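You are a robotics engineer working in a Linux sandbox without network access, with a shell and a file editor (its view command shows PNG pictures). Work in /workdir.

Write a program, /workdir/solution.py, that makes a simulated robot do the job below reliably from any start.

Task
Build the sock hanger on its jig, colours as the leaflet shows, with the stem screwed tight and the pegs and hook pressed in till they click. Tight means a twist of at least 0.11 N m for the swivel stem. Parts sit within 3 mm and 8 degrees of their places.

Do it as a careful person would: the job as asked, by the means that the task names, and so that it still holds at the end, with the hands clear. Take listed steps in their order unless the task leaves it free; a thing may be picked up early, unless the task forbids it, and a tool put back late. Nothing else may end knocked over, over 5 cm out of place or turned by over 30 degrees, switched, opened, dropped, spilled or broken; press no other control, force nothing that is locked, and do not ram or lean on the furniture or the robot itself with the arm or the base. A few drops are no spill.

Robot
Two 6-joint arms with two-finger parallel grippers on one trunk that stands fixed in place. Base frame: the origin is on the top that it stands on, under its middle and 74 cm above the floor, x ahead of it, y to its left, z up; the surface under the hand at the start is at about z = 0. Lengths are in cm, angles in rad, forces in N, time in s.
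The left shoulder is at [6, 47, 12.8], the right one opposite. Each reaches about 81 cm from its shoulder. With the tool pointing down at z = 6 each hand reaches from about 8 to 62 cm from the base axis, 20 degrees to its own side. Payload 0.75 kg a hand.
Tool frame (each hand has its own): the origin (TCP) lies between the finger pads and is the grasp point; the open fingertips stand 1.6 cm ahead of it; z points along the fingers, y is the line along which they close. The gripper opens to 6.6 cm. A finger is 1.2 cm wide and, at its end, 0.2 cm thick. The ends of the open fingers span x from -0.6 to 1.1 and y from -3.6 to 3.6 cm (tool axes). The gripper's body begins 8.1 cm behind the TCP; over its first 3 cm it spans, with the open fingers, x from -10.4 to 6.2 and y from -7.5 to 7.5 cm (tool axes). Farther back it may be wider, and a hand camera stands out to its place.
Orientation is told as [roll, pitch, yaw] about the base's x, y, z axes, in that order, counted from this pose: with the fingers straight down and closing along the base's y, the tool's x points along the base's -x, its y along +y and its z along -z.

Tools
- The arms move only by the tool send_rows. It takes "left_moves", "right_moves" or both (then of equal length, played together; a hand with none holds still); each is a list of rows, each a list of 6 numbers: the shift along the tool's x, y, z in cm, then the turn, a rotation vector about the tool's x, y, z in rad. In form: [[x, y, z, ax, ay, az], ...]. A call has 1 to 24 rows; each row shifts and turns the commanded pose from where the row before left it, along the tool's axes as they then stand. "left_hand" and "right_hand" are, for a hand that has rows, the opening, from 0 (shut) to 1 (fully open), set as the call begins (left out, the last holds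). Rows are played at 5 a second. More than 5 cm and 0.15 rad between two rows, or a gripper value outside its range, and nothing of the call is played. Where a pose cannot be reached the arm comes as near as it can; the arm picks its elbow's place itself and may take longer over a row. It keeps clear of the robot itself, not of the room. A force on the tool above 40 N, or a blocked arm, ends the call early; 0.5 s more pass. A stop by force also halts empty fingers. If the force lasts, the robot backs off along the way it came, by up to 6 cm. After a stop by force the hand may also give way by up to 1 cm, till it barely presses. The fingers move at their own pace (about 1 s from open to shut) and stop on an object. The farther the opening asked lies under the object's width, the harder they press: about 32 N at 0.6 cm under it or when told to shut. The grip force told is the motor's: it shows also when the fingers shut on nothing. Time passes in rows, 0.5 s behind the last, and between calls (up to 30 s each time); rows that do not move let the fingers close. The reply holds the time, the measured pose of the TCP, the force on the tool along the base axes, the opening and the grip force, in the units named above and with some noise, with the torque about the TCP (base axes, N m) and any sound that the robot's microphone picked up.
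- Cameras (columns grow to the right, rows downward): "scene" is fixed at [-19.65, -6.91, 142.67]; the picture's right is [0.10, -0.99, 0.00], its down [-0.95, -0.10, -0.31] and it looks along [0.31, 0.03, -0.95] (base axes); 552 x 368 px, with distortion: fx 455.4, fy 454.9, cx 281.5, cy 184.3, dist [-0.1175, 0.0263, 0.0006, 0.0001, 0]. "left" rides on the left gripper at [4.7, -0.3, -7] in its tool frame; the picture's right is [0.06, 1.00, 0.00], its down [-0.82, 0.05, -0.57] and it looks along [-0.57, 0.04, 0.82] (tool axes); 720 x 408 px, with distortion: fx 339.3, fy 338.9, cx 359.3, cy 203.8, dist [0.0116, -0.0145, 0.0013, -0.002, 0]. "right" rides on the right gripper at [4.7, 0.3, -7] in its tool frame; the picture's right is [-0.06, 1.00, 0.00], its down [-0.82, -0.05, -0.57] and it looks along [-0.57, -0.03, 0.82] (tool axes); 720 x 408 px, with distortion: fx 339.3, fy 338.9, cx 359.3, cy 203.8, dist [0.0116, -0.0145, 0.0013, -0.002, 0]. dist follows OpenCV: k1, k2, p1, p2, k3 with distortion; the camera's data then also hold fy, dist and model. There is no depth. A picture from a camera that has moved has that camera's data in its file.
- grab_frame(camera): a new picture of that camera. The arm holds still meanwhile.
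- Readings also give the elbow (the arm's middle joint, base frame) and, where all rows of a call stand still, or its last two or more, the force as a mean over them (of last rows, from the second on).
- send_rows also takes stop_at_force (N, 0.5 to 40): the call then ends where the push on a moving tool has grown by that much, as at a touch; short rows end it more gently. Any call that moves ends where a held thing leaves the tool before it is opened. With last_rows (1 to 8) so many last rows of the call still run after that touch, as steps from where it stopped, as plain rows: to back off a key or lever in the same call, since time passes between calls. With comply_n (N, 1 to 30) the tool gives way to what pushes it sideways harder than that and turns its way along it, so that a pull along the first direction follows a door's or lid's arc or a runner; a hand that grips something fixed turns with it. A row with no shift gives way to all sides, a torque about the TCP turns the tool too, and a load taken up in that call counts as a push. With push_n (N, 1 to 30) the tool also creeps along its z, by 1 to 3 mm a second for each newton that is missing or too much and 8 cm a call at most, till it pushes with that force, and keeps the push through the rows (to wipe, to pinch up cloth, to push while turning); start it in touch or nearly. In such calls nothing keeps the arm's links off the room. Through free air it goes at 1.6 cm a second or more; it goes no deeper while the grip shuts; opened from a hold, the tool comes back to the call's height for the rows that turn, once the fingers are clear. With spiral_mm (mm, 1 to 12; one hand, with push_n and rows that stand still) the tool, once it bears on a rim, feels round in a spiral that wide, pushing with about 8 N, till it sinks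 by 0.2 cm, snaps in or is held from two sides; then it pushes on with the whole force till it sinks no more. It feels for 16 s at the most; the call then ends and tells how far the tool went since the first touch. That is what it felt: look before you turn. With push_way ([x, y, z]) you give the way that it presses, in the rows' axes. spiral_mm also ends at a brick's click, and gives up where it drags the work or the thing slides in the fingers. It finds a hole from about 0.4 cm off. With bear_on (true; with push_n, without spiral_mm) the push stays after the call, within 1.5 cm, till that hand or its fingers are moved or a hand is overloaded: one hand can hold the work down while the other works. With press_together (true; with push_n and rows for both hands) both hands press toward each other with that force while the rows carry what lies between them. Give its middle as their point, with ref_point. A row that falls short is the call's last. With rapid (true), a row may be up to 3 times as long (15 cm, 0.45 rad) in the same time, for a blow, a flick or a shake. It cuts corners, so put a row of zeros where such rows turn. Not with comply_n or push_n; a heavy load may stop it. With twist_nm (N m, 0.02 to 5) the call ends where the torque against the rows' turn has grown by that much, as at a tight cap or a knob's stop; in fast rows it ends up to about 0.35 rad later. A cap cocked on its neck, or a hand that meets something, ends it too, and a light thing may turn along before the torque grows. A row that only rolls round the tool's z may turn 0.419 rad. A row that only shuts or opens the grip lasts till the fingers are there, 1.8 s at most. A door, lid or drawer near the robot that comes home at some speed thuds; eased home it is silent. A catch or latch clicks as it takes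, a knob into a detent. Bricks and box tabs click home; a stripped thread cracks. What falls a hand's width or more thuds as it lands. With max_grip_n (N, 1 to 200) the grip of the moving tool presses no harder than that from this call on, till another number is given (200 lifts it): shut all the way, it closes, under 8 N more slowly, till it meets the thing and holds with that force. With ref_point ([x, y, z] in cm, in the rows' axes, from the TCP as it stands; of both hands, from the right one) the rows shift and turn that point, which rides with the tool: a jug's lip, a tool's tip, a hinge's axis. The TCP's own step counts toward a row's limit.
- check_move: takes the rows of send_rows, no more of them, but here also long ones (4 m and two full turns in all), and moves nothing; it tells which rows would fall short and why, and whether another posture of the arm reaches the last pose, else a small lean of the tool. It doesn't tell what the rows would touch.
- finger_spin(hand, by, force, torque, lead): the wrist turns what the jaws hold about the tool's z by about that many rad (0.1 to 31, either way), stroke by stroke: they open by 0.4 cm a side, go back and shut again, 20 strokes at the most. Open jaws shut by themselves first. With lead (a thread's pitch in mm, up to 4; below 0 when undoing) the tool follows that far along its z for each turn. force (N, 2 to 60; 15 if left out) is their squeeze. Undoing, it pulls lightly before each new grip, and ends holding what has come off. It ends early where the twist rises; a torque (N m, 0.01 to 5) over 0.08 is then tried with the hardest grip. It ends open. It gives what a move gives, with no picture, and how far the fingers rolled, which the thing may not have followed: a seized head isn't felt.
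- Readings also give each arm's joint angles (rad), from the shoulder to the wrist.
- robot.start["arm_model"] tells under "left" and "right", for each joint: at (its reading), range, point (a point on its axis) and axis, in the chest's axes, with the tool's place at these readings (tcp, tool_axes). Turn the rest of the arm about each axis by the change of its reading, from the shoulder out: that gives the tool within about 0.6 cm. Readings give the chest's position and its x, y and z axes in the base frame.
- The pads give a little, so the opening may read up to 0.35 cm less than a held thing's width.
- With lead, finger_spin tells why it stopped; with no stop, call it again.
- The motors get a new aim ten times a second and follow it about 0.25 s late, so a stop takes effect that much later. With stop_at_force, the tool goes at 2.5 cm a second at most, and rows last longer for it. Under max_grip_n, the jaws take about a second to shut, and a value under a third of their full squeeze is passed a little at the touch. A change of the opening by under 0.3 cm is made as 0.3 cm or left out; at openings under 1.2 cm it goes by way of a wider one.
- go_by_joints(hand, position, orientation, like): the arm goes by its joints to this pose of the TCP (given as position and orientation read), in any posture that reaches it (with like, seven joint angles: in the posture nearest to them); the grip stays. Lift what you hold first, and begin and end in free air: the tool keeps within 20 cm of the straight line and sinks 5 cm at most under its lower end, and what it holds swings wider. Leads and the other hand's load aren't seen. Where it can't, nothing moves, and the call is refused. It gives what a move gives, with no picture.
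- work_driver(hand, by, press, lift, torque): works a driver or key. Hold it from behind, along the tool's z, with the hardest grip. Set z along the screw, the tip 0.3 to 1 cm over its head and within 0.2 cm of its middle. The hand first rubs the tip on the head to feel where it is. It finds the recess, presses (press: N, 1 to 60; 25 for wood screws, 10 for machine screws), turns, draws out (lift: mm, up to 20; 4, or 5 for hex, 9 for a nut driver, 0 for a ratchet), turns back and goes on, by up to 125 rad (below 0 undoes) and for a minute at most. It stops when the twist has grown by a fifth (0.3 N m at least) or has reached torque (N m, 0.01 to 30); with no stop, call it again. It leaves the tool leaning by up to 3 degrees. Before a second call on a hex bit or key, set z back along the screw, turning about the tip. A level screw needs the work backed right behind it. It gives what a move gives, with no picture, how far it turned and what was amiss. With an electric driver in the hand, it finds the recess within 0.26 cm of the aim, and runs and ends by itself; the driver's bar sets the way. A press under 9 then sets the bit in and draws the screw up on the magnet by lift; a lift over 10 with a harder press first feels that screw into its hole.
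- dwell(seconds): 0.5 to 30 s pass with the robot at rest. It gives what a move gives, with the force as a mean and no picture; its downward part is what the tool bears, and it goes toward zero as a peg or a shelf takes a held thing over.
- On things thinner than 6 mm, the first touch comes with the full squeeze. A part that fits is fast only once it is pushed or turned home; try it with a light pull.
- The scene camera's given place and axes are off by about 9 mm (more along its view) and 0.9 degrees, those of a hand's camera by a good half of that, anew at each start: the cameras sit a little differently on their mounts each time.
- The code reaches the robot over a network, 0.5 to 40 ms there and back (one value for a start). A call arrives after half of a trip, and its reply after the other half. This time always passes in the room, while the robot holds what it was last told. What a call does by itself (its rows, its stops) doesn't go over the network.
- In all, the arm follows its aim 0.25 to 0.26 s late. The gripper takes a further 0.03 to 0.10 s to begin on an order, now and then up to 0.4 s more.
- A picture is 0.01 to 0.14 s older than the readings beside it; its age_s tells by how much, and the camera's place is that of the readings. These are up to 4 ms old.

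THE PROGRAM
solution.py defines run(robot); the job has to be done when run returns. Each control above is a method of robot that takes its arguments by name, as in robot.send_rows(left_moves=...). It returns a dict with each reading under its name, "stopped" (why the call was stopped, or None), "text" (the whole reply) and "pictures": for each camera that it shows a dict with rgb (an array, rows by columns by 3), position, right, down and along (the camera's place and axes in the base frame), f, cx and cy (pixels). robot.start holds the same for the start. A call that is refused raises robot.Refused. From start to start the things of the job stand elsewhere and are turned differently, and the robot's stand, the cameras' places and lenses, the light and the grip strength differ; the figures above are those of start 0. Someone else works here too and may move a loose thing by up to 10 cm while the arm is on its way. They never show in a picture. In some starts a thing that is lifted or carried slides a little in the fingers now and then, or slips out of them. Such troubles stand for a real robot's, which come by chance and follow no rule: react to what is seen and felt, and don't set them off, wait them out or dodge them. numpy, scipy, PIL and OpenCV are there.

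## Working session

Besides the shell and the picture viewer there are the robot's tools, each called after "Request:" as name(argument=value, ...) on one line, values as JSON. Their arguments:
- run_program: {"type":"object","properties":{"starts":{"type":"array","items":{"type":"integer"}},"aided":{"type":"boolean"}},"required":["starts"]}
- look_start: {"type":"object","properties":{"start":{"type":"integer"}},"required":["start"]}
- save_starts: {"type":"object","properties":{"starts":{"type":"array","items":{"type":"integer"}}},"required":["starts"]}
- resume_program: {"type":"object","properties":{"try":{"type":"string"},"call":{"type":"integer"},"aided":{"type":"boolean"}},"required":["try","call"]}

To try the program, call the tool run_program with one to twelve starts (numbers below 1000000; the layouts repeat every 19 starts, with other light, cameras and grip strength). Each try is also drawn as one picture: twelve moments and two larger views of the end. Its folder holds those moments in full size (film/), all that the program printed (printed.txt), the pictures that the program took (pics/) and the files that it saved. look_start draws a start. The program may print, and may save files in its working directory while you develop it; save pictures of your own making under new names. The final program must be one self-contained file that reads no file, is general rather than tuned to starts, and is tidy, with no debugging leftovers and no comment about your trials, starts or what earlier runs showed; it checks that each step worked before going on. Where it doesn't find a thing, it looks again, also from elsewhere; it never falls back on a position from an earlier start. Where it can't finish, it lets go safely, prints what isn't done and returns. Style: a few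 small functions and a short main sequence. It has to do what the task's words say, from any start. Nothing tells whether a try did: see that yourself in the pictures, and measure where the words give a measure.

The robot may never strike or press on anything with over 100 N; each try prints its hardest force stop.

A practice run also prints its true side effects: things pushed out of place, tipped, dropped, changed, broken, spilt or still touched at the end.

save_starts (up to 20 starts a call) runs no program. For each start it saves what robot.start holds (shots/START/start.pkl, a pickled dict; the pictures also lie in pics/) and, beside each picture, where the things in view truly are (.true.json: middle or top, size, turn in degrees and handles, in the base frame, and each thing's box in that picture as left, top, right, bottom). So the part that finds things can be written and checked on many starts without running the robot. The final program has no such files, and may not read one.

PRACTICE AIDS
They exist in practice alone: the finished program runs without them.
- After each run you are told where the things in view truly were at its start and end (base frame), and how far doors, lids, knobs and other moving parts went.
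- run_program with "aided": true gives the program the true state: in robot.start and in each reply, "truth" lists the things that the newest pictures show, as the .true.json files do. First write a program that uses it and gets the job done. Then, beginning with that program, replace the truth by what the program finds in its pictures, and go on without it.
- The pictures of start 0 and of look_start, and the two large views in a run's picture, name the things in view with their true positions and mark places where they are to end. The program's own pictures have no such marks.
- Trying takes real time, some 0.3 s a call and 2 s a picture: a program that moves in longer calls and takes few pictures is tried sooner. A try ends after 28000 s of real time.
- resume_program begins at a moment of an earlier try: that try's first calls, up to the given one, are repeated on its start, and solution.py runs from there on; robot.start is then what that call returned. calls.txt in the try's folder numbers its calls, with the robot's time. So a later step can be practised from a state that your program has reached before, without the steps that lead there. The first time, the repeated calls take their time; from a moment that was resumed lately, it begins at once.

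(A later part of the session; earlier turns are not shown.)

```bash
    return dict(loose=[f(t) for t in b.loose], placed=[(k.x, k.y, *f(t)) for k, t in b.placed.items()], ring=b.ring, unseen=bool(b.unseen),
                arms={a.side: dict(q=a.q, aim=a.aim, way=a.way, width=a.width, errors=a.errors, table_tone=a.table_tone, mount=a.mount, hold=a.hold, load=a.load and f(a.load)) for a in b.arms})
def _wrap(owner, name, after=None):
    f = getattr(owner, name) if owner else globals()[name]
    def g(*a, **k):
        _log('>', name, *[_fmt(x) for x in a], 'call', _D['calls'], 'ev', len(_D['events'])); _D['depth'] += 1; t = _tm.process_time()
        _D['events'].append(dict(name=name, call=_D['calls'], view=len(_D['views']), state=_state(), args=[_fmt(x) for x in a]))
        try: r = f(*a, **k)
        except Exception as e:
            _D['depth'] -= 1; _log('!!', name, repr(e)[:200]); raise
        _D['depth'] -= 1; x = after(r, *a) if after else ''
        if r is not None or x: _log('<', name, '' if r is None else _fmt(r), x or '', 'cpu %.1f' % (_tm.process_time() - t))
        return r
    setattr(owner, name, g) if owner else globals().__setitem__(name, g)
def _list(r, b, *a): return ''.join('\n' + ' ' * 12 + _fmt(t) for t in b.loose)
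for _n in 'calibrate read_leaflet mount fetch take lift lay_down push hover set_in leave press_peg tighten_stem clear_hands'.split(): _wrap(None, _n)
_wrap(None, 'plan_pick', lambda r, *a: _err(r[1].part)); _wrap(Bench, 'survey', _list); _wrap(Bench, 'find_things'); _wrap(Bench, 'check', lambda r, b, v: str([len(b.all(PEG, c)) for c in ('red', 'white', 'yellow')]))
_wrap(None, 'watch', lambda r, b, a: '%s hold %s %s %s' % (_fmt(a.load), at(a.hold), a.hold[:3, 2], _err(a.load))); _wrap(Arm, 'press')
_pic = Bench.picture
def _picture(self, arm):
    v = _pic(self, arm); v.n = len(_D['views']); _log('pic', v.n, arm.side, 'call', _D['calls'], at(v.pose))
    _D['views'].append(dict(v.__dict__, rgb=cv2.imencode('.jpg', v.rgb, [1, 97, cv2.IMWRITE_JPEG_SAMPLING_FACTOR, cv2.IMWRITE_JPEG_SAMPLING_FACTOR_444])[1], clear=None, maps={}, arm=arm.side, width=arm.width, truth=_D['truth'], call=_D['calls'])); return v
Bench.picture = _picture
_sl = Arm.slide
def _slide(self, goal, *a, **k):
    try: return _sl(self, goal, *a, **k)
    finally: _log('   miss', at(self.tool()) - at(goal))
Arm.slide = _slide
class _Robot:
    def __init__(s, r): s.r, s.start, s.Refused = r, r.start, r.Refused
    def seen(s, r):
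        _D['calls'] += 1
        if r.get('pictures') and 'truth' in r:
            _D['truth'] = r['truth']
            for t in r['truth']:
                if t['name'] == 'hanger ring' and not _D['ring0']: _D['ring0'] = t['centre']
        return r
    def grab_frame(s, **k): return s.seen(s.r.grab_frame(**k))
    def send_rows(s, **k):
        r = s.seen(s.r.send_rows(**k)); side = 'left' if 'left_moves' in k else 'right'; a = _D['bench'].arms[side == 'right']; a.read(r)
        _log(' .', _D['calls'], r['time_s'], side[0], len(k[side + '_moves']), at(a.tool()), 'F', r[side + '_wrist_force'], 'Tz', r[side + '_ft_torque'][2], 'w', r[side + '_width'], r[side + '_grasp_force'], 'q', a.q[3:], ('HEARD %s' % r['heard']) if r.get('heard') else '', ('STOP ' + r['stopped']) if r['stopped'] else '')
        return r
_init = Bench.__init__
def _binit(self, robot):
    _D['bench'] = self; _D['ring0'] = []; _init(self, robot)
    if globals().get('_SETUP'): _SETUP(self)
Bench.__init__ = _binit
_run = run
def run(robot):
    t = _tm.time()
    try: _run(_Robot(robot))
    except Exception: _log(_tb.format_exc()); print(_tb.format_exc()[-700:])
    finally:
        _pk.dump(dict(views=_D['views'], events=_D['events'], state=_state(), W=_W()), open('dump.pkl', 'wb'))
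        print('calls', _D['calls'], 'pics', len(_D['views']), 'real %.0f cpu %.0f' % (_tm.time() - t, _tm.process_time()))
E
cat > dev/build.sh <<'E'
#!/bin/sh
# dev build: sh dev/build.sh [extra files]; final build: sh dev/build.sh final
cd /workdir
if [ "$1" = final ]; then cat src/[a-y]_*.py > solution.py; else cat src/[a-y]_*.py dev/shim.py "$@" > solution.py; fi
python -m py_compile solution.py && wc -l solution.py
E
cat > dev/t_plan2.py <<'E'
exec(open('dev/lib.py').read())
K={k.name:k for k in (PEG,STEM,HOOK,STAND,LEAFLET)}
for s in map(int,sys.argv[1:]):
    b=Bench(stub(0));th,b.ring=pickle.load(open(f'tmp/things{s}.pkl','rb'));b.loose=[Thing(K[k],c,P) for k,c,P in th];b.unseen=[];b.fixed.append(Thing(JIG,None,b.ring))
    for a in b.arms: a.q=PARK
    seats=[Seat(PEG,c,*EYES[4*i+k][:2]) for i,c in enumerate(('red','white','yellow')) for k in range(4)]+[Seat(STEM,'black',0,0),Seat(HOOK,'blue',0,0)];line=[];t0=time.time()
    for seat in seats:
        if not b.all(seat.kind,seat.colour): continue
        try: act,m=plan_pick(b,b.all(seat.kind,seat.colour))
        except Trouble as e: line.append('FAIL');b.loose.remove(b.all(seat.kind,seat.colour)[0]);continue
        x='%s%.1f'%(act[0],m.room);b.loose.remove(m.part)
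        if act=='push': x+=str((at(m.poses[4])[:2].round().tolist(),at(m.poses[-1])[:2].round().tolist()))
        if act=='take':
            heights = np.array([HOVER[seat.kind] + 2, HOVER[seat.kind], ENTERED[seat.kind]])
            paths = seat_pose(b, seat, heights) @ turn(Z, np.arange(0, 6.2, np.pi / 18))[:, None] @ inv(m.hold)
            mv = choose(b, [m.arm], paths, 4.4, b.solids())
            if mv is None or mv.room<.5: x+='(ins %s)'%(mv and round(mv.room,2))
        line.append(x);b.placed[seat]=Thing(seat.kind,seat.colour,seat_pose(b,seat,HOME[seat.kind]))
    print(s,round(time.time()-t0),' '.join(line),flush=True)
E
export OMP_NUM_THREADS=1; sh dev/build.sh; (python dev/t_plan2.py 0 1 2 3 4 5 > tmp/o1 2>&1 & python dev/t_plan2.py 6 7 8 9 10 11 > tmp/o2 2>&1; wait); cat tmp/o1 tmp/o2
```

```text
1308 solution.py
0 6 f0.8 f0.8 f0.8 f0.8 t0.8 t0.8 f0.8 f0.8 t0.8 t0.6 f0.4 p0.8([42.0, -31.0], [45.0, -20.0]) t0.8 t0.8
1 8 t0.8 t0.8 f0.8 f0.8 t0.8 t0.8 f0.6 FAIL t0.8 t0.8 p0.4([11.0, 16.0], [8.0, 23.0]) FAIL t0.8 t0.8
2 5 t0.8 f0.8 f0.8 f0.7 t0.8 f0.8 f0.6 f0.4 t0.8 t0.3 f0.8 f0.8 t0.8 t0.8
3 6 t0.8 t0.8 t0.8 f0.8 t0.5 f0.8 f0.8 p0.1([40.0, 23.0], [29.0, 23.0]) t0.8 f0.8 f0.8 f0.5 t0.8 t0.8
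4 15 f0.8 f0.8 p0.8([45.0, -13.0], [31.0, -11.0]) t0.8 f0.8 f0.8 p0.4([40.0, 23.0], [35.0, 22.0]) t0.4 f0.8 f0.7 FAIL t0.8 t0.8
5 4 t0.8 t0.8 f0.8 f0.5 t0.8 f0.8 f0.8 f0.5 t0.8 t0.8 t0.8 t0.8 t0.8 t0.8
6 5 t0.8 t0.6 t0.8 f0.8 t0.8 t0.8 t0.8 t0.8 t0.8 f0.6 f0.8 p0.8([39.0, -13.0], [35.0, -14.0]) t0.8 t0.8
7 5 t0.8 f0.8 f0.8 f0.6 t0.8 t0.8 t0.8 f0.8 t0.8 t0.7 f0.4 f-0.1 t0.8 t0.8
8 12 t0.8 f0.8 f0.8 p0.8([22.0, 25.0], [20.0, 29.0]) t0.7 t0.8 t0.4 t0.7 f0.8 p0.8([22.0, 38.0], [30.0, 41.0]) p0.3([56.0, -6.0], [52.0, -7.0]) f0.6 t0.8 t0.8
9 6 t0.8 t0.5 f0.8 f0.8 t0.8 f0.7 f0.7 f0.8 t0.8 t0.4 f0.8 FAIL t0.8 t0.8
10 5 t0.8 f0.8 f0.7 f0.8 t0.8 t0.8 t0.7 f0.8 t0.8 f0.8 f0.8 f0.8 t0.8 t0.8
11 6 f0.8 f0.8 f0.5 t0.8 t0.8 f0.7 f0.7 f0.8 f0.8 f0.8 f0.5 t0.8 t0.8
```

Request:
run_program(starts=[5,10,2], aided=true)

```text
start 5: the program ran to its end; ended at 649 s after 411 calls; force stops 0; side effects: none; picture: runs/023_start5/film.png
truly, at the start (base frame, cm): hanging peg middle [27.1, 33.8, 0.9], turned -122.0 degrees; hanging peg middle [28.1, -40.9, 0.9], turned -28.0 degrees; hanging peg middle [22.1, 13.0, 0.8], turned 90.0 degrees; hanging peg middle [21.7, -41.3, 0.8], turned 70.0 degrees; hanging peg middle [44.2, -21.9, 0.8], turned -164.0 degrees; hanging peg middle [20.5, 30.8, 0.8], turned 47.0 degrees; hanging peg middle [15.3, -30.8, 0.8], turned 129.0 degrees; hanging peg middle [19.8, 35.9, 0.8], turned 29.0 degrees; hanging peg middle [16.9, 14.2, 0.8], turned 89.0 degrees; hanging peg middle [17.6, -22.8, 0.8], turned 138.0 degrees; hanging peg middle [51.1, 24.8, 0.8], turned 172.0 degrees; hanging peg middle [48.5, -36.0, 0.8], turned 70.0 degrees; swivel stem middle [41.4, 23.2, 10.5], turned -102.0 degrees; swivel hook middle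 [42.8, -32.0, 12.1], turned -90.0 degrees; hanger ring middle [36.0, -5.0, 8.9], turned -90.0 degrees; peg stand middle [34.5, -32.0, 4.3], turned -90.0 degrees
truly, at the end (base frame, cm): hanging peg middle [27.1, 33.8, 0.9], turned -122.0 degrees; hanging peg middle [28.1, -40.9, 0.9], turned -28.0 degrees; hanging peg middle [22.1, 13.0, 0.8], turned 90.0 degrees; hanging peg middle [21.7, -41.3, 0.8], turned 70.0 degrees; hanging peg middle [44.2, -21.9, 0.8], turned -164.0 degrees; hanging peg middle [20.5, 30.8, 0.8], turned 47.0 degrees; hanging peg middle [15.3, -30.8, 0.8], turned 129.0 degrees; hanging peg middle [19.8, 35.9, 0.8], turned 29.0 degrees; hanging peg middle [40.2, -0.8, 6.1], turned 179.0 degrees; hanging peg middle [17.6, -22.8, 0.8], turned 138.0 degrees; hanging peg middle [51.1, 24.8, 0.8], turned 172.0 degrees; hanging peg middle [48.5, -36.0, 0.8], turned 70.0 degrees; swivel stem middle [41.4, 23.2, 10.5], turned -102.0 degrees; swivel hook middle [42.8, -32.0, 12.1], turned -90.0 degrees; peg stand middle [34.5, -32.0, 4.3], turned -90.0 degrees; peg stand middle [33.3, 24.9, 4.3], turned -102.0 degrees
Trouble: something is in the way of the left hand
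Trouble: something is in the way of the left hand
Trouble: row 1 steps farther than a row can; nothing moved
Trouble: row 1 steps farther than a row can; nothing moved
Not done (given up after 4 tries): red peg, red peg, red peg, red peg, white peg, white peg, white peg, white peg, yellow peg, yellow peg, yellow peg, yellow peg, black stem, blue hook
calls 409 pics 115 real 527 cpu 37

start 10: the program ran to its end; ended at 713 s after 415 calls; force stops 4, the hardest at 51 N; side effects: sh peg8 is still touched; picture: runs/023_start10/film.png
truly, at the start (base frame, cm): hanging peg middle [17.6, 36.4, 0.8], turned -159.0 degrees; hanging peg middle [10.6, -32.5, 0.8], turned 169.0 degrees; hanging peg middle [50.7, 18.2, 0.8], turned -34.0 degrees; hanging peg middle [48.8, -26.8, 0.8], turned 56.0 degrees; hanging peg middle [43.5, -31.8, 0.9], turned 24.0 degrees; hanging peg middle [49.5, 15.5, 0.8], turned 126.0 degrees; hanging peg middle [12.5, -22.8, 0.8], turned -166.0 degrees; hanging peg middle [10.5, 27.5, 0.8], turned 151.0 degrees; hanging peg middle [26.3, 18.1, 1.0], turned 132.0 degrees; hanging peg middle [11.8, -27.9, 0.8], turned -105.0 degrees; hanging peg middle [32.5, 39.0, 0.8], turned -164.0 degrees; hanging peg middle [38.0, -38.0, 0.9], turned -72.0 degrees; swivel stem middle [42.9, 23.4, 10.5], turned -95.0 degrees; swivel hook middle [37.8, -27.0, 12.1], turned -90.0 degrees; hanger ring middle [31.0, 0.0, 8.9], turned -90.0 degrees; peg stand middle [29.5, -27.0, 4.3], turned -90.0 degrees
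truly, at the end (base frame, cm): hanging peg middle [17.6, 36.4, 0.8], turned -159.0 degrees; hanging peg middle [10.6, -32.5, 0.8], turned 169.0 degrees; hanging peg middle [50.7, 18.2, 0.8], turned -34.0 degrees; hanging peg middle [48.8, -26.8, 0.8], turned 56.0 degrees; hanging peg middle [43.5, -31.8, 0.9], turned 24.0 degrees; hanging peg middle [49.5, 15.5, 0.8], turned 126.0 degrees; hanging peg middle [12.5, -22.8, 0.8], turned -166.0 degrees; hanging peg middle [10.5, 27.5, 0.8], turned 151.0 degrees; hanging peg middle [14.6, 14.9, 4.2], turned -142.0 degrees; hanging peg middle [26.8, 4.3, 6.0], turned -58.0 degrees; hanging peg middle [35.2, 4.2, 6.0], turned 79.0 degrees; hanging peg middle [38.0, -38.0, 0.9], turned -72.0 degrees; swivel stem middle [19.0, 33.6, 1.3], turned 92.0 degrees; swivel hook middle [37.8, -27.0, 12.1], turned -90.0 degrees; peg stand middle [28.9, 20.1, 4.2], turned -80.0 degrees; hanger ring middle [31.0, 0.0, 8.9], turned -90.0 degrees
Trouble: something is in the way of the left hand
Trouble: the red peg cannot be brought to its seat as it is held
Trouble: stopped in row 4 (left hand): the force on the tool passed its limit at 49 N (the readings are from after the stop); the commanded pose is now the measured one
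Trouble: stopped in row 4 (left hand): the force on the tool passed its limit at 40 N (the readings are from after the stop); the commanded pose is now the measured one
Trouble: stopped in row 4 (left hand): the force on the tool passed its limit at 42 N (the readings are from after the stop); the commanded pose is now the measured one
Not done (given up after 4 tries): red peg, red peg, white peg, white peg, white peg, white peg, yellow peg, yellow peg, yellow peg, yellow peg, black stem, blue hook
The hands could not be cleared: stopped in row 4 (left hand): the force on the tool passed its limit at 51 N (the readings are from after the stop); the commanded pose is now the measured one
calls 415 pics 84 real 603 cpu 37

start 2: the program ran to its end; ended at 746 s after 413 calls; force stops 0; side effects: none; picture: runs/023_start2/film.png
truly, at the start (base frame, cm): hanging peg middle [19.1, 30.2, 0.8], turned -51.0 degrees; hanging peg middle [50.0, -12.6, 0.8], turned 113.0 degrees; hanging peg middle [39.7, 21.1, 0.8], turned -151.0 degrees; hanging peg middle [51.0, -2.9, 0.8], turned -136.0 degrees; hanging peg middle [17.8, -5.3, 0.8], turned 95.0 degrees; hanging peg middle [37.9, 43.5, 0.8], turned 118.0 degrees; hanging peg middle [20.3, -25.2, 0.8], turned 96.0 degrees; hanging peg middle [21.4, 43.5, 0.8], turned 102.0 degrees; hanging peg middle [18.2, 36.6, 0.8], turned -56.0 degrees; hanging peg middle [31.8, -13.4, 1.0], turned -56.0 degrees; hanging peg middle [50.8, 36.4, 0.8], turned -143.0 degrees; hanging peg middle [40.5, -12.0, 0.9], turned -39.0 degrees; swivel hook middle [42.8, -22.0, 12.1], turned -90.0 degrees; hanger ring middle [36.0, 5.0, 8.9], turned -90.0 degrees; peg stand middle [34.5, -22.0, 4.3], turned -90.0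 degrees; peg stand middle [34.5, 32.0, 4.3], turned -90.0 degrees
truly, at the end (base frame, cm): hanging peg middle [19.1, 30.2, 0.8], turned -51.0 degrees; hanging peg middle [50.0, -12.6, 0.8], turned 113.0 degrees; hanging peg middle [39.7, 21.1, 0.8], turned -151.0 degrees; hanging peg middle [51.0, -2.9, 0.8], turned -136.0 degrees; hanging peg middle [17.8, -5.3, 0.8], turned 95.0 degrees; hanging peg middle [37.9, 43.5, 0.8], turned 118.0 degrees; hanging peg middle [15.5, -38.0, 0.8], turned 123.0 degrees; hanging peg middle [21.4, 43.5, 0.8], turned 102.0 degrees; hanging peg middle [18.2, 36.6, 0.8], turned -56.0 degrees; hanging peg middle [31.9, 0.6, 7.0], turned -139.0 degrees; hanging peg middle [40.3, 9.2, 6.0], turned -161.0 degrees; hanging peg middle [31.8, 9.1, 6.1], turned 19.0 degrees; swivel stem middle [42.8, 32.0, 10.5], turned -90.0 degrees; swivel hook middle [37.1, -42.0, 0.8], turned -180.0 degrees; hanger ring middle [36.0, 5.0, 8.9], turned -90.0 degrees; peg stand middle [26.5, -23.2, 4.3], turned -68.0 degrees
Trouble: something is in the way of the left hand
Trouble: the right arm did not arrive
Trouble: the right arm did not arrive
Trouble: the right arm did not arrive
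Not done (given up after 4 tries): red peg, red peg, white peg, white peg, white peg, white peg, yellow peg, yellow peg, yellow peg, yellow peg, black stem, blue hook
The hands could not be cleared: the right arm did not arrive
calls 413 pics 82 real 580 cpu 37
```

```bash
cd /workdir && cat > dev/lg.sh <<'E'
#!/bin/sh
# lg.sh RUN from to : log lines between two call numbers (all detail);  lg.sh RUN : outline
f=$(ls -d /workdir/runs/$1)/log.txt
if [ -z "$2" ]; then grep -vE '^ *(\. [0-9]+ |miss|pic |[a-z]+ (peg|stem|hook|stand|leaflet)@)' $f | sed 's/  */ /g' | cut -c1-${W:-170}
else awk -v a=$2 -v b=$3 '$1=="."{c=$2} c>=a&&c<=b' $f | sed 's/  */ /g' | awk '$1=="miss"{printf " %s",$0;next}{printf "\n%s",substr($0,1,'${W:-170}')}'; echo; fi
E
sh dev/lg.sh 023_start5 | head -30; sh dev/lg.sh 023_start5 128 185
```

```text
> calibrate call 0 ev 0
> survey call 61 ev 1
 > find_things [view23 view24 view25 view26 view27] call 105 ev 2
 < find_things 0 cpu 3.7
< survey 
> read_leaflet call 105 ev 3
< read_leaflet [red peg(4.2,4.2) red peg(-4.2,4.2) red peg(-4.2,-4.2) red peg(4.2,-4.2) white peg(11.5,0.0)] cpu 0.3
> mount red peg(4.2,4.2) call 107 ev 4
 > fetch peg red call 107 ev 5
 > plan_pick [red peg@[ 47.44 -38.6 1.25][-0.35 -0.93 0.13] red peg@[53.69 24.59 1.25][ 0.98 -0.14 0.13] red peg@[16.63 11.28 1.25][-0.01 -0.99 0.13] red peg@[ 19.63 -24.
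 < plan_pick [take Move(left room 0.80 score 0.91 w3.3 to [16.63 10.89 2.09] z[ 0. 0.22 -0.98] q[ 1.33 0.32 1.53 -0.05 1.49 -0.24] red peg@[16.63 11.28 1.25][-0.01 -0.99 
 > check view44 call 110 ev 7
 < check [4, 4, 4] cpu 0.1
 > plan_pick [red peg@[ 47.44 -38.6 1.25][-0.35 -0.93 0.13] red peg@[53.69 24.59 1.25][ 0.98 -0.14 0.13] red peg@[16.65 11.32 1.25][-0.01 -0.99 0.13] red peg@[ 19.63 -24.
 < plan_pick [take Move(left room 0.80 score 0.97 w3.3 to [16.64 10.93 2.09] z[ 0. 0.22 -0.98] q[ 1.33 0.32 1.53 -0.05 1.49 -0.24] red peg@[16.65 11.32 1.25][-0.01 -0.99 
 > take Move(left room 0.80 score 0.97 w3.3 to [16.64 10.93 2.09] z[ 0. 0.22 -0.98] q[ 1.33 0.32 1.53 -0.05 1.49 -0.24] red peg@[16.65 11.32 1.25][-0.01 -0.99 0.13]) call
 > lift left call 128 ev 10
 < fetch left cpu 0.6
 > set_in left red peg(4.2,4.2) call 131 ev 11
 > hover left red peg(4.2,4.2) call 131 ev 12
 > watch left call 136 ev 13
 < watch red peg@[40.11 -0.52 17.05][0.03 0.04 1. ] hold [-0.13 -0.02 0.68] [-0.92 -0.01 -0.39] TRUE-EST [ 0.12 0.13 -0.05] tilt 1/3 cpu 0.3
 !! set_in Trouble('something is in the way of the left hand')
!! mount Trouble('something is in the way of the left hand')
> clear_hands call 148 ev 14
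 > lay_down left call 148 ev 15
> survey call 158 ev 16
 > find_things [view47 view48 view49 view50 view51] call 201 ev 17
 < find_things 0 cpu 3.7
< survey 

 . 128 251.8 l 2 [16.58 11.17 2.01] F [-0.8, 1.3, 1.8] Tz 0.03 w 2.24 29.2 q [-0.05 1.18 -0.23] 
 > lift left call 128 ev 10
 . 129 253.6 l 5 [16.56 11.26 2.65] F [-0.3, 0.0, -1.8] Tz 0.01 w 2.24 29.1 q [-0.05 1.2 -0.23]   miss [-0.02 0.08 -0.36]
 . 130 255.8 l 8 [16.58 11.24 6.6 ] F [-0.9, 0.4, -2.8] Tz 0.07 w 2.24 28.7 q [-0.05 1.31 -0.24]   miss [0. 0.07 0.09]
 . 131 257.4 l 5 [16.49 11.1 12.04] F [-0.6, 0.3, -2.6] Tz 0.01 w 2.24 29.1 q [-0.05 1.47 -0.25]   miss [-0.09 -0.07 0.03]
 < fetch left cpu 0.6
 > set_in left red peg(4.2,4.2) call 131 ev 11
 > hover left red peg(4.2,4.2) call 131 ev 12
 . 132 262.0 l 20 [40.33 -0.24 19.87] F [-1.8, 1.5, 0.6] Tz 0.04 w 2.24 29.2 q [ 1.24 1.4 -1.71] 
 . 133 263.9 l 6 [40.51 0.19 17.23] F [0.4, -1.6, 0.9] Tz -0.04 w 2.24 29.0 q [ 1.25 1.39 -1.76]   miss [0.13 0.1 0.03]
 . 134 265.0 l 3 [40.55 0.13 17.05] F [2.0, -1.5, 0.4] Tz 0.0 w 2.24 28.7 q [ 1.26 1.38 -1.77]   miss [ 0.16 0.04 -0.14]
 . 135 266.2 l 3 [40.25 0.21 17.11] F [-0.6, 1.6, 0.0] Tz 0.04 w 2.24 28.8 q [ 1.26 1.4 -1.77]   miss [-0.13 0.12 -0.08]
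 . 136 267.3 l 3 [40.46 0.06 17.16] F [-1.2, 1.6, -1.3] Tz -0.01 w 2.24 29.3 q [ 1.25 1.39 -1.76]   miss [ 0.08 -0.03 -0.03]
 > watch left call 136 ev 13
 . 137 271.0 r 15 [29.88 -2.16 22.23] F [-2.9, -5.6, -2.6] Tz 0.03 w 6.6 0.0 q [-0.18 1.36 1.06] 
 pic 45 right call 138 [23.05 -3.52 28.46]
 pic 46 left call 139 [43.87 6.32 15.42]
 < watch red peg@[40.11 -0.52 17.05][0.03 0.04 1. ] hold [-0.13 -0.02 0.68] [-0.92 -0.01 -0.39] TRUE-EST [ 0.12 0.13 -0.05] tilt 1/3 cpu 0.3
 . 140 272.6 l 4 [40.35 0.01 16.46] F [-2.2, 0.4, -2.0] Tz 0.03 w 2.24 29.0 q [ 1.2 1.37 -1.73]   miss [-0. 0.02 -0.39]
 . 141 274.0 l 4 [40.38 -0.05 16.56] F [-0.5, 0.2, -2.0] Tz -0.03 w 2.24 29.3 q [ 1.2 1.37 -1.73]   miss [ 0.04 -0.05 -0.29]
 . 142 275.1 l 3 [40.33 -0.07 16.91] F [6.6, -5.4, -0.9] Tz 0.03 w 2.24 29.3 q [ 1.2 1.37 -1.73]   miss [-0.02 -0.07 0.06]
 . 143 276.1 l 2 [40.27 -0.03 16.84] F [6.4, -5.3, 0.0] Tz -0.03 w 2.24 29.2 q [ 1.2 1.37 -1.74]   miss [-0.08 -0.03 -0.01]
 . 144 277.0 l 2 [40.19 0. 16.97] F [1.0, -1.3, -1.8] Tz -0.05 w 2.24 29.0 q [ 1.2 1.38 -1.73]   miss [-0.15 0.01 0.12]
 . 145 278.7 l 5 [40.44 -0.1 16.37] F [0.7, 0.0, 1.7] Tz -0.02 w 2.24 29.1 q [ 1.21 1.36 -1.76]   miss [ 0.09 -0.09 0.85]
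 . 146 280.4 l 5 [40.3 0.07 15.57] F [0.7, -0.5, 1.5] Tz 0.05 w 2.24 29.1 q [ 1.21 1.37 -1.77]   miss [-0.05 0.07 0.05]
 . 147 281.3 l 2 [40.35 0.02 15.33] F [-5.0, 4.3, -0.3] Tz 0.05 w 2.24 28.6 q [ 1.21 1.38 -1.76]   miss [ 0. 0.03 -0.18]
 . 148 282.5 l 3 [40.49 0.02 14.63] F [6.9, -5.1, -0.6] Tz -0.05 w 2.24 28.7 q [ 1.21 1.35 -1.77]   miss [ 0.14 0.03 -0.89]
 !! set_in Trouble('something is in the way of the left hand')
!! mount Trouble('something is in the way of the left hand')
> clear_hands call 148 ev 14
 > lay_down left call 148 ev 15
 . 149 286.4 r 16 [ 33.75 -42.58 34.45] F [2.5, 0.7, 3.6] Tz -0.03 w 6.6 0.1 q [ 0.02 1.69 -0.01] 
 . 150 291.8 l 24 [49.66 5.77 13.26] F [-2.7, 1.4, -1.1] Tz -0.13 w 2.24 28.3 q [0.46 1.38 1.06] 
 . 151 294.3 l 10 [53.63 9.14 12.79] F [-8.3, 5.6, -2.6] Tz -0.06 w 2.24 29.4 q [0.16 1.38 2.16] 
 . 152 297.6 l 11 [54.05 8.99 7.37] F [0.5, -0.4, 1.4] Tz 0.05 w 2.24 28.6 q [0.15 1.2 2.14]   miss [ 0.16 -0.07 0.33]
 . 153 298.9 l 4 [53.87 8.93 6.82] F [1.5, -1.6, 1.2] Tz -0.02 w 2.24 29.3 q [0.16 1.19 2.14]   miss [-0.02 -0.13 -0.21]
 . 154 301.0 l 7 [53.81 8.98 3.64] F [1.0, -1.1, 2.2] Tz 0.01 w 2.24 29.8 q [0.17 1.1 2.13]   miss [-0.08 -0.09 0.11]
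 . 155 302.5 l 5 [53.82 9.06 2.07] F [0.7, -1.7, 1.7] Tz 0.03 w 2.24 29.2 q [0.17 1.07 2.11]   miss [-0.07 -0.01 0.04]
 . 156 303.7 l 2 [53.84 9.12 1.96] F [-2.9, 1.9, 2.1] Tz 0.04 w 3.33 0.1 q [0.17 1.07 2.11] 
 . 157 305.8 l 8 [53.88 9.24 10.89] F [-2.9, 2.3, -2.8] Tz -0.01 w 3.33 0.0 q [0.15 1.36 2.16]   miss [-0.01 0.18 -1.14]
 . 158 310.2 l 19 [32.68 42.74 35.15] F [2.8, -1.7, 4.1] Tz 0.01 w 3.33 0.0 q [ 0.01 1.7 -0. ] 
> survey call 158 ev 16
 . 159 312.4 l 8 [27.33 39.9 24.16] F [0.2, -0.4, 2.0] Tz -0.02 w 6.6 0.0 q [0.02 1.98 0.06] 
 pic 47 left call 160 [26.4 40.08 31.3 ]
 . 161 314.0 l 5 [15.89 39.84 24.56] F [2.9, -0.7, 1.6] Tz 0.02 w 6.6 0.0 q [0.14 2.09 0.19] 
 pic 48 left call 162 [15.99 40.07 31.74]
 . 163 315.4 l 4 [15.86 35.37 27.17] F [-0.2, -0.5, -1.6] Tz -0.02 w 6.6 0.0 q [0.4 2.07 0.17] 
 pic 49 left call 164 [16.02 37.71 34.04]
 . 165 317.2 l 6 [30.96 34.39 23.56] F [-4.6, 0.5, -2.3] Tz -0.08 w 6.6 0.1 q [0.5 1.97 0.28] 
 pic 50 left call 166 [31.11 36.81 30.38]
 . 167 319.1 l 6 [38.66 39.91 23.45] F [-5.0, 0.0, -1.8] Tz -0.05 w 6.6 0.1 q [0.33 1.75 0.51] 
 pic 51 left call 168 [36.55 40.23 30.37]
 . 169 320.7 l 5 [38.6 26.89 23.35] F [-4.4, 2.3, -2.2] Tz -0.04 w 6.6 0.1 q [0.37 1.66 0.86] 
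 pic 52 left call 170 [36.47 27.13 30.23]
 . 171 322.3 l 5 [38.83 13.78 23.5 ] F [-5.0, 3.3, -2.6] Tz -0.01 w 6.6 0.1 q [0.39 1.66 1.15] 
 pic 53 left call 172 [36.71 14.01 30.39]
 . 173 323.7 l 4 [31.16 13.97 24.35] F [4.5, -2.6, 1.5] Tz 0.04 w 6.6 0.0 q [0.59 1.79 1.24] 
 pic 54 left call 174 [31.23 14.26 31.57]
 . 175 325.4 l 5 [20.14 13.86 28.15] F [4.2, -4.5, 1.2] Tz 0.05 w 6.6 0.0 q [0.7 1.96 1.19] 
 pic 55 left call 176 [21.31 14.14 35.27]
 . 177 328.6 l 13 [32.99 42.85 34.96] F [2.1, -0.4, 2.4] Tz 0.0 w 6.6 0.0 q [0. 1.71 0. ] 
 . 178 330.7 r 8 [ 27.47 -40.09 24.25] F [0.8, 0.1, 1.9] Tz 0.01 w 6.6 0.0 q [0.03 1.99 0.05] 
 pic 56 right call 179 [ 26.66 -39.89 33.56]
 . 180 332.4 r 5 [ 15.82 -40.23 24.59] F [3.0, 0.0, 1.2] Tz 0.04 w 6.6 0.0 q [0.12 2.11 0.14] 
 pic 57 right call 181 [ 16.45 -40.02 33.93]
 . 182 334.0 r 5 [ 15.83 -35.46 27.12] F [-2.5, -1.2, -2.8] Tz -0.04 w 6.6 0.1 q [ 0.26 2.09 -0.07] 
 pic 58 right call 183 [ 16.46 -37.81 36.15]
 . 184 335.8 r 6 [ 30.69 -33.88 23.42] F [-4.5, -1.0, -1.2] Tz 0.1 w 6.6 0.0 q [0.35 2.02 0. ] 
 pic 59 right call 185 [ 31.47 -36.53 32.36]
```

```bash
cd /workdir && sh dev/lg.sh 023_start10 | grep -vE "> plan_pick|check|find_things" | tail -42 | W=200 cut -c1-200; sh dev/lg.sh 023_start2 | grep -vE "> plan_pick|check|find_things" | tail -28
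```

```text
 < watch red peg@[26.89 4.32 16.6 ][ 0. -0.02 1. ] hold [ 0.23 -0.03 1.07] [-0.93 0.01 -0.36] TRUE-EST [-0.01 -0.23 0. ] tilt 1/1 cpu 0.5
 > watch right call 325 ev 50
 < watch red peg@[26.94 4.01 12.8 ][ 0.05 -0.07 1. ] hold [0.22 0.01 0.96] [-0.9 0.02 -0.44] TRUE-EST [ 0.07 -0.37 -0.11] tilt 1/5 cpu 0.6
 > leave right red peg(-4.2,4.2) call 328 ev 51
 > press_peg red peg(-4.2,4.2) call 330 ev 52
 > press left arr call 338 ev 53
 < press [True 0.007908104361801449] cpu 0.0
> mount red peg(-4.2,-4.2) call 343 ev 54
 > fetch peg red call 343 ev 55
 < plan_pick [free Move(left room 0.76 score 0.81 w3.2 to [25.77 14.92 2.15] z[ 0. 0.01 -1. ] q[ 1.02 0.12 1.78 -0.03 1.28 -0.56] red peg@[25.78 15.13 1.25][-0.28 -0.95 0
 < plan_pick [free Move(left room 0.75 score 0.83 w3.2 to [25.71 14.84 2.15] z[ 0. 0.01 -1. ] q[ 1.03 0.12 1.78 -0.03 1.28 -0.57] red peg@[25.72 15.05 1.25][-0.29 -0.95 0
 > take Move(left room 0.75 score 0.83 w3.2 to [25.71 14.84 2.15] z[ 0. 0.01 -1. ] q[ 1.03 0.12 1.78 -0.03 1.28 -0.57] red peg@[25.72 15.05 1.25][-0.29 -0.95 0.13]) call 
 > lift left call 354 ev 60
 > lay_down left call 358 ev 61
 < plan_pick [take Move(left room 0.80 score 0.95 w3.3 to [14.75 14.83 2.29] z[ 0.22 -0. -0.98] q[ 1.5 -0.06 2.01 -0.25 1.19 -1.53] red peg@[15.14 14.83 1.45][-0.99 -0.01
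 < plan_pick [take Move(left room 0.80 score 0.96 w3.3 to [14.4 14.98 2.29] z[ 0.22 -0.01 -0.98] q[ 1.51 -0.08 2.03 -0.25 1.18 -1.57] red peg@[14.79 14.96 1.45][-0.99 0.0
 > take Move(left room 0.80 score 0.96 w3.3 to [14.4 14.98 2.29] z[ 0.22 -0.01 -0.98] q[ 1.51 -0.08 2.03 -0.25 1.18 -1.57] red peg@[14.79 14.96 1.45][-0.99 0.04 0.13]) ca
 > lift left call 378 ev 66
 < fetch left cpu 3.0
 > set_in left red peg(-4.2,-4.2) call 382 ev 67
 > hover left red peg(-4.2,-4.2) call 382 ev 68
 > watch left call 388 ev 69
 < watch red peg@[27.1 -4.38 16.13][-0.36 -0.67 0.65] hold [0.63 0.1 1.03] [-0.87 0.03 0.49] TRUE-EST [0.14 0.36 1.08] tilt 66/50 cpu 0.5
 !! hover Trouble('the red peg cannot be brought to its seat as it is held')
 !! set_in Trouble('the red peg cannot be brought to its seat as it is held')
!! mount Trouble('the red peg cannot be brought to its seat as it is held')
> clear_hands call 391 ev 70
 > lay_down left call 391 ev 71
 !! lay_down Trouble('stopped in row 4 (left hand): the force on the tool passed its limit at 49 N (the readings are from after the stop); the commanded pose is now the m
!! clear_hands Trouble('stopped in row 4 (left hand): the force on the tool passed its limit at 49 N (the readings are from after the stop); the commanded pose is now the
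> clear_hands call 397 ev 72
 > lay_down left call 397 ev 73
 !! lay_down Trouble('stopped in row 4 (left hand): the force on the tool passed its limit at 40 N (the readings are from after the stop); the commanded pose is now the m
!! clear_hands Trouble('stopped in row 4 (left hand): the force on the tool passed its limit at 40 N (the readings are from after the stop); the commanded pose is now the
> clear_hands call 403 ev 74
 > lay_down left call 403 ev 75
 !! lay_down Trouble('stopped in row 4 (left hand): the force on the tool passed its limit at 42 N (the readings are from after the stop); the commanded pose is now the m
!! clear_hands Trouble('stopped in row 4 (left hand): the force on the tool passed its limit at 42 N (the readings are from after the stop); the commanded pose is now the
> clear_hands call 409 ev 76
 > lay_down left call 409 ev 77
 !! lay_down Trouble('stopped in row 4 (left hand): the force on the tool passed its limit at 51 N (the readings are from after the stop); the commanded pose is now the m
!! clear_hands Trouble('stopped in row 4 (left hand): the force on the tool passed its limit at 51 N (the readings are from after the stop); the commanded pose is now the
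> mount red peg(-4.2,-4.2) call 321 ev 47
 > fetch peg red call 321 ev 48
 < plan_pick [free Move(right room 0.78 score 0.89 w3.2 to [ 33.82 -10.83 2.15] z[-0. -0.01 -1. ] q[ 0.91 0.37 1.41 0.02 1.38 -0.13] red peg@[ 33.72 -11.01 1.25][0.49 0.8
 < plan_pick [free Move(right room 0.80 score 0.96 w3.2 to [ 33.83 -10.79 2.15] z[-0. -0.01 -1. ] q[ 0.91 0.38 1.41 0.02 1.38 -0.15] red peg@[ 33.73 -10.97 1.25][0.47 0.8
 > take Move(right room 0.80 score 0.96 w3.2 to [ 33.83 -10.79 2.15] z[-0. -0.01 -1. ] q[ 0.91 0.38 1.41 0.02 1.38 -0.15] red peg@[ 33.73 -10.97 1.25][0.47 0.87 0.13]) ca
 > lift right call 346 ev 53
 > lay_down right call 349 ev 54
 < plan_pick [take Move(right room 0.80 score 0.95 w3.3 to [ 15.12 -14.66 2.26] z[ 0. -0.22 -0.98] q[ 1.34 0.19 1.71 -0.03 1.47 -0.2 ] red peg@[ 15.12 -15.05 1.43][0.01 0
 < plan_pick [take Move(right room 0.80 score 0.96 w3.3 to [ 14.82 -14.84 2.09] z[-0.04 -0.21 -0.98] q[ 1.31 0.19 1.72 0.01 1.47 -0.05] red peg@[ 14.74 -15.22 1.25][0.2 0
 > take Move(right room 0.80 score 0.96 w3.3 to [ 14.82 -14.84 2.09] z[-0.04 -0.21 -0.98] q[ 1.31 0.19 1.72 0.01 1.47 -0.05] red peg@[ 14.74 -15.22 1.25][0.2 0.97 0.13]) 
 > lift right call 367 ev 59
 < fetch right cpu 3.7
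 > set_in right red peg(-4.2,-4.2) call 370 ev 60
 > hover right red peg(-4.2,-4.2) call 370 ev 61
 > watch right call 372 ev 62
 < watch red peg@[32.12 0.69 16.34][0. 0.01 1. ] hold [0.46 0.07 0.96] [-0.94 -0. -0.33] TRUE-EST [ 0.05 -0.04 0.16] tilt 2/0 cpu 0.5
 > watch right call 384 ev 63
 < watch red peg@[32.4 0.77 12.95][0.04 0.04 1. ] hold [0.25 0.02 1.09] [-0.96 -0.02 -0.29] TRUE-EST [ 0.08 -0.02 0.14] tilt 2/3 cpu 0.5
 > leave right red peg(-4.2,-4.2) call 387 ev 64
 > press_peg red peg(-4.2,-4.2) call 389 ev 65
 !! press_peg Trouble('the right arm did not arrive')
!! mount Trouble('the right arm did not arrive')
> clear_hands call 394 ev 66
!! clear_hands Trouble('the right arm did not arrive')
> clear_hands call 401 ev 67
!! clear_hands Trouble('the right arm did not arrive')
> clear_hands call 407 ev 68
!! clear_hands Trouble('the right arm did not arrive')
```

```bash
cd /workdir && sh dev/lg.sh 023_start10 376 399; sh dev/lg.sh 023_start2 386 401; grep -A3 "> press_peg" runs/023_start2/log.txt | tail -3 | cut -c1-300
```

```text
 . 376 640.8 l 5 [13.92 14.98 4.35] F [1.1, -1.0, 1.9] Tz 0.0 w 3.33 0.1 q [-0.29 0.92 -1.55]   miss [-0.05 -0.03 0.11]
 . 377 642.4 l 5 [14.42 15.04 2.16] F [0.8, -0.7, 2.0] Tz 0.01 w 3.33 0.0 q [-0.31 0.84 -1.54]   miss [ 0.02 0.06 -0.13]
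 . 378 643.5 l 2 [14.47 15.04 2.11] F [-1.8, -0.3, 4.6] Tz -0.04 w 2.25 33.2 q [-0.31 0.84 -1.53] 
 > lift left call 378 ev 66
 . 379 645.2 l 4 [14.42 15.44 2.8 ] F [0.0, 0.3, -3.3] Tz 0.04 w 2.25 32.5 q [-0.3 0.87 -1.54]   miss [-0.05 0.4 -0.31]
 . 380 646.7 l 5 [14.43 14.8 3.2 ] F [0.5, 0.2, -2.5] Tz 0.01 w 2.25 33.3 q [-0.3 0.87 -1.54]   miss [-0.04 -0.24 0.1 ]
 . 381 648.8 l 7 [14.39 15.25 6.69] F [0.0, 1.6, -2.5] Tz 0.07 w 2.25 32.9 q [-0.28 1. -1.58]   miss [-0.08 0.21 0.08]
 . 382 650.3 l 5 [14.51 15.13 12.02] F [0.4, 0.1, -2.1] Tz 0.04 w 2.25 32.3 q [-0.26 1.17 -1.63]   miss [ 0.05 0.09 -0.09]
 < fetch left cpu 3.0
 > set_in left red peg(-4.2,-4.2) call 382 ev 67
 > hover left red peg(-4.2,-4.2) call 382 ev 68
 . 383 655.9 l 24 [27.81 -3.57 19.76] F [-3.0, 3.0, 0.2] Tz -0.04 w 2.25 33.0 q [ 1.32 1.19 -1.84] 
 . 384 656.6 l 1 [27.84 -3.62 19.86] F [-1.8, 2.6, 0.1] Tz -0.05 w 2.25 32.4 q [ 1.33 1.19 -1.85] 
 . 385 658.6 l 6 [27.64 -3.96 17.22] F [-0.8, 1.0, 1.0] Tz 0.09 w 2.25 33.3 q [ 1.34 1.18 -1.88]   miss [ 0.25 -0.25 0.03]
 . 386 659.9 l 4 [27.43 -3.79 16.87] F [3.3, -3.4, -1.3] Tz 0.0 w 2.25 32.8 q [ 1.34 1.18 -1.88]   miss [ 0.04 -0.09 -0.32]
 . 387 661.2 l 4 [27.33 -3.64 16.84] F [3.8, -4.2, -1.3] Tz -0.1 w 2.25 32.8 q [ 1.34 1.18 -1.89]   miss [-0.06 0.06 -0.36]
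 . 388 662.5 l 4 [27.39 -3.67 17.07] F [0.1, -0.2, -1.9] Tz -0.03 w 2.25 32.6 q [ 1.34 1.18 -1.89]   miss [-0. 0.03 -0.12]
 > watch left call 388 ev 69
 . 389 666.1 r 14 [ 31.2 -17.03 24.7 ] F [-4.4, -3.1, -1.2] Tz -0.09 w 6.6 0.1 q [ 0.64 1.99 -0.45] 
 pic 82 right call 390 [ 33.31 -23.72 30.19]
 pic 83 left call 391 [31.33 3.56 15.38]
 < watch red peg@[27.1 -4.38 16.13][-0.36 -0.67 0.65] hold [0.63 0.1 1.03] [-0.87 0.03 0.49] TRUE-EST [0.14 0.36 1.08] tilt 66/50 cpu 0.5
 !! hover Trouble('the red peg cannot be brought to its seat as it is held')
 !! set_in Trouble('the red peg cannot be brought to its seat as it is held')
!! mount Trouble('the red peg cannot be brought to its seat as it is held')
> clear_hands call 391 ev 70
 > lay_down left call 391 ev 71
 . 392 669.9 r 14 [ 34.18 -43.36 34.56] F [3.1, 0.4, 2.8] Tz 0.06 w 6.6 0.0 q [ 0.03 1.7 -0.03] 
 . 393 673.3 l 14 [12.12 15.01 13.04] F [0.4, -0.9, 1.5] Tz 0.04 w 2.22 33.2 q [ 0.52 1.52 -2.24] 
 . 394 676.2 l 11 [12.04 15.08 7.71] F [0.4, -0.7, 1.9] Tz 0.02 w 2.22 33.0 q [ 0.53 1.4 -2.33]   miss [-0.08 -0.01 0.16]
 . 395 678.4 l 8 [12.1 14.87 4.86] F [-2.6, 6.4, 21.9] Tz 0.44 w 2.22 32.7 q [ 0.55 1.32 -2.38]   miss [-0.02 -0.23 0.81]
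 . 396 679.9 l 5 [12.11 14.69 4.85] F [-4.6, 5.3, 35.9] Tz 0.75 w 2.22 32.9 q [ 0.56 1.31 -2.39]   miss [-0.01 -0.41 0.79]
 . 397 681.0 l 5 [12.12 14.77 4.85] F [-0.2, 0.5, 0.0] Tz 0.04 w 2.22 33.0 q [ 0.55 1.32 -2.39] STOP stopped in row 4 (left hand): the force on the tool passed its limit   miss [-0. -0.32 0.8 ]
 !! lay_down Trouble('stopped in row 4 (left hand): the force on the tool passed its limit at 49 N (the readings are from after the stop); the commanded pose is now the m
!! clear_hands Trouble('stopped in row 4 (left hand): the force on the tool passed its limit at 49 N (the readings are from after the stop); the commanded pose is now the
> clear_hands call 397 ev 72
 > lay_down left call 397 ev 73
 . 398 682.5 l 4 [12.19 15.03 12.27] F [-0.2, 0.4, -2.9] Tz 0.01 w 2.22 32.8 q [ 0.52 1.53 -2.24] 
 . 399 685.3 l 9 [12.18 15.05 7.83] F [0.6, -1.0, 2.7] Tz 0.0 w 2.22 32.6 q [ 0.54 1.4 -2.32]   miss [ 0.06 -0.05 0.28]

 . 388 661.4 r 2 [32.08 -0.13 13.54] F [0.6, 0.9, 3.0] Tz -0.02 w 3.35 0.0 q [-0.47 -0.42 0.38] 
 . 389 662.9 r 5 [31.14 -2.36 16.8 ] F [2.1, 3.7, -1.6] Tz 0.01 w 3.35 0.0 q [-0.63 -0.36 0.54]   miss [-0.09 -0.04 -0.58]
 > press_peg red peg(-4.2,-4.2) call 389 ev 65
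 . 390 664.9 r 20 [39.92 -8.94 19.78] F [1.2, -0.9, -1.6] Tz 0.01 w 3.35 0.0 q [-0.68 -0.01 0.61] 
 . 391 671.5 r 24 [40.3 -8.53 23.99] F [2.3, 3.5, -0.5] Tz 0.02 w 3.35 0.0 q [ 0.02 -0.21 -0.1 ] 
 . 392 672.7 r 3 [ 37.42 -12.3 21.26] F [2.2, 2.9, -0.9] Tz 0.01 w 3.35 0.2 q [-0.66 -0.17 0.54] 
 . 393 678.0 r 24 [42.17 -3.2 26.25] F [2.8, 3.6, -1.1] Tz 0.0 w 3.35 0.0 q [ 0.24 -0.44 -0.33] 
 . 394 679.8 r 6 [ 37.42 -12.82 21.18] F [2.4, 3.6, -0.3] Tz -0.03 w 3.35 0.1 q [-0.71 -0.18 0.59] 
 !! press_peg Trouble('the right arm did not arrive')
!! mount Trouble('the right arm did not arrive')
> clear_hands call 394 ev 66
 . 395 682.6 l 11 [34.94 41.67 34.57] F [-0.8, -0.9, -2.0] Tz 0.03 w 6.55 0.1 q [ 0.03 1.7 -0.01] 
 . 396 687.9 r 24 [42.5 -3.62 26.24] F [3.0, 4.4, -0.8] Tz -0.03 w 3.35 0.1 q [ 0.26 -0.45 -0.34] 
 . 397 689.7 r 6 [ 37.35 -12.84 21.28] F [2.7, 3.1, -0.8] Tz 0.03 w 3.35 0.1 q [-0.66 -0.18 0.54] 
 . 398 695.0 r 24 [42.4 -3.47 25.98] F [3.0, 4.9, -0.5] Tz 0.01 w 3.35 0.1 q [ 0.21 -0.46 -0.31] 
 . 399 696.8 r 6 [ 37.36 -12.55 21.14] F [2.0, 3.2, -0.4] Tz 0.02 w 3.35 0.0 q [-0.61 -0.18 0.5 ] 
 . 400 702.1 r 24 [41.13 -6.94 24.64] F [1.4, 4.4, -1.7] Tz 0.01 w 3.35 0.1 q [ 0.08 -0.32 -0.17] 
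 . 401 703.5 r 4 [ 37.5 -12.78 21.33] F [2.1, 2.8, -0.5] Tz 0.06 w 3.35 0.0 q [-0.69 -0.18 0.57] 
!! clear_hands Trouble('the right arm did not arrive')
> clear_hands call 401 ev 67
   . 390 664.9 r 20 [39.92 -8.94 19.78] F [1.2, -0.9, -1.6] Tz 0.01 w 3.35 0.0 q [-0.68 -0.01  0.61]  
   . 391 671.5 r 24 [40.3  -8.53 23.99] F [2.3, 3.5, -0.5] Tz 0.02 w 3.35 0.0 q [ 0.02 -0.21 -0.1 ]  
   . 392 672.7 r 3 [ 37.42 -12.3   21.26] F [2.2, 2.9, -0.9] Tz 0.01 w 3.35 0.2 q [-0.66 -0.17  0.54]  
```

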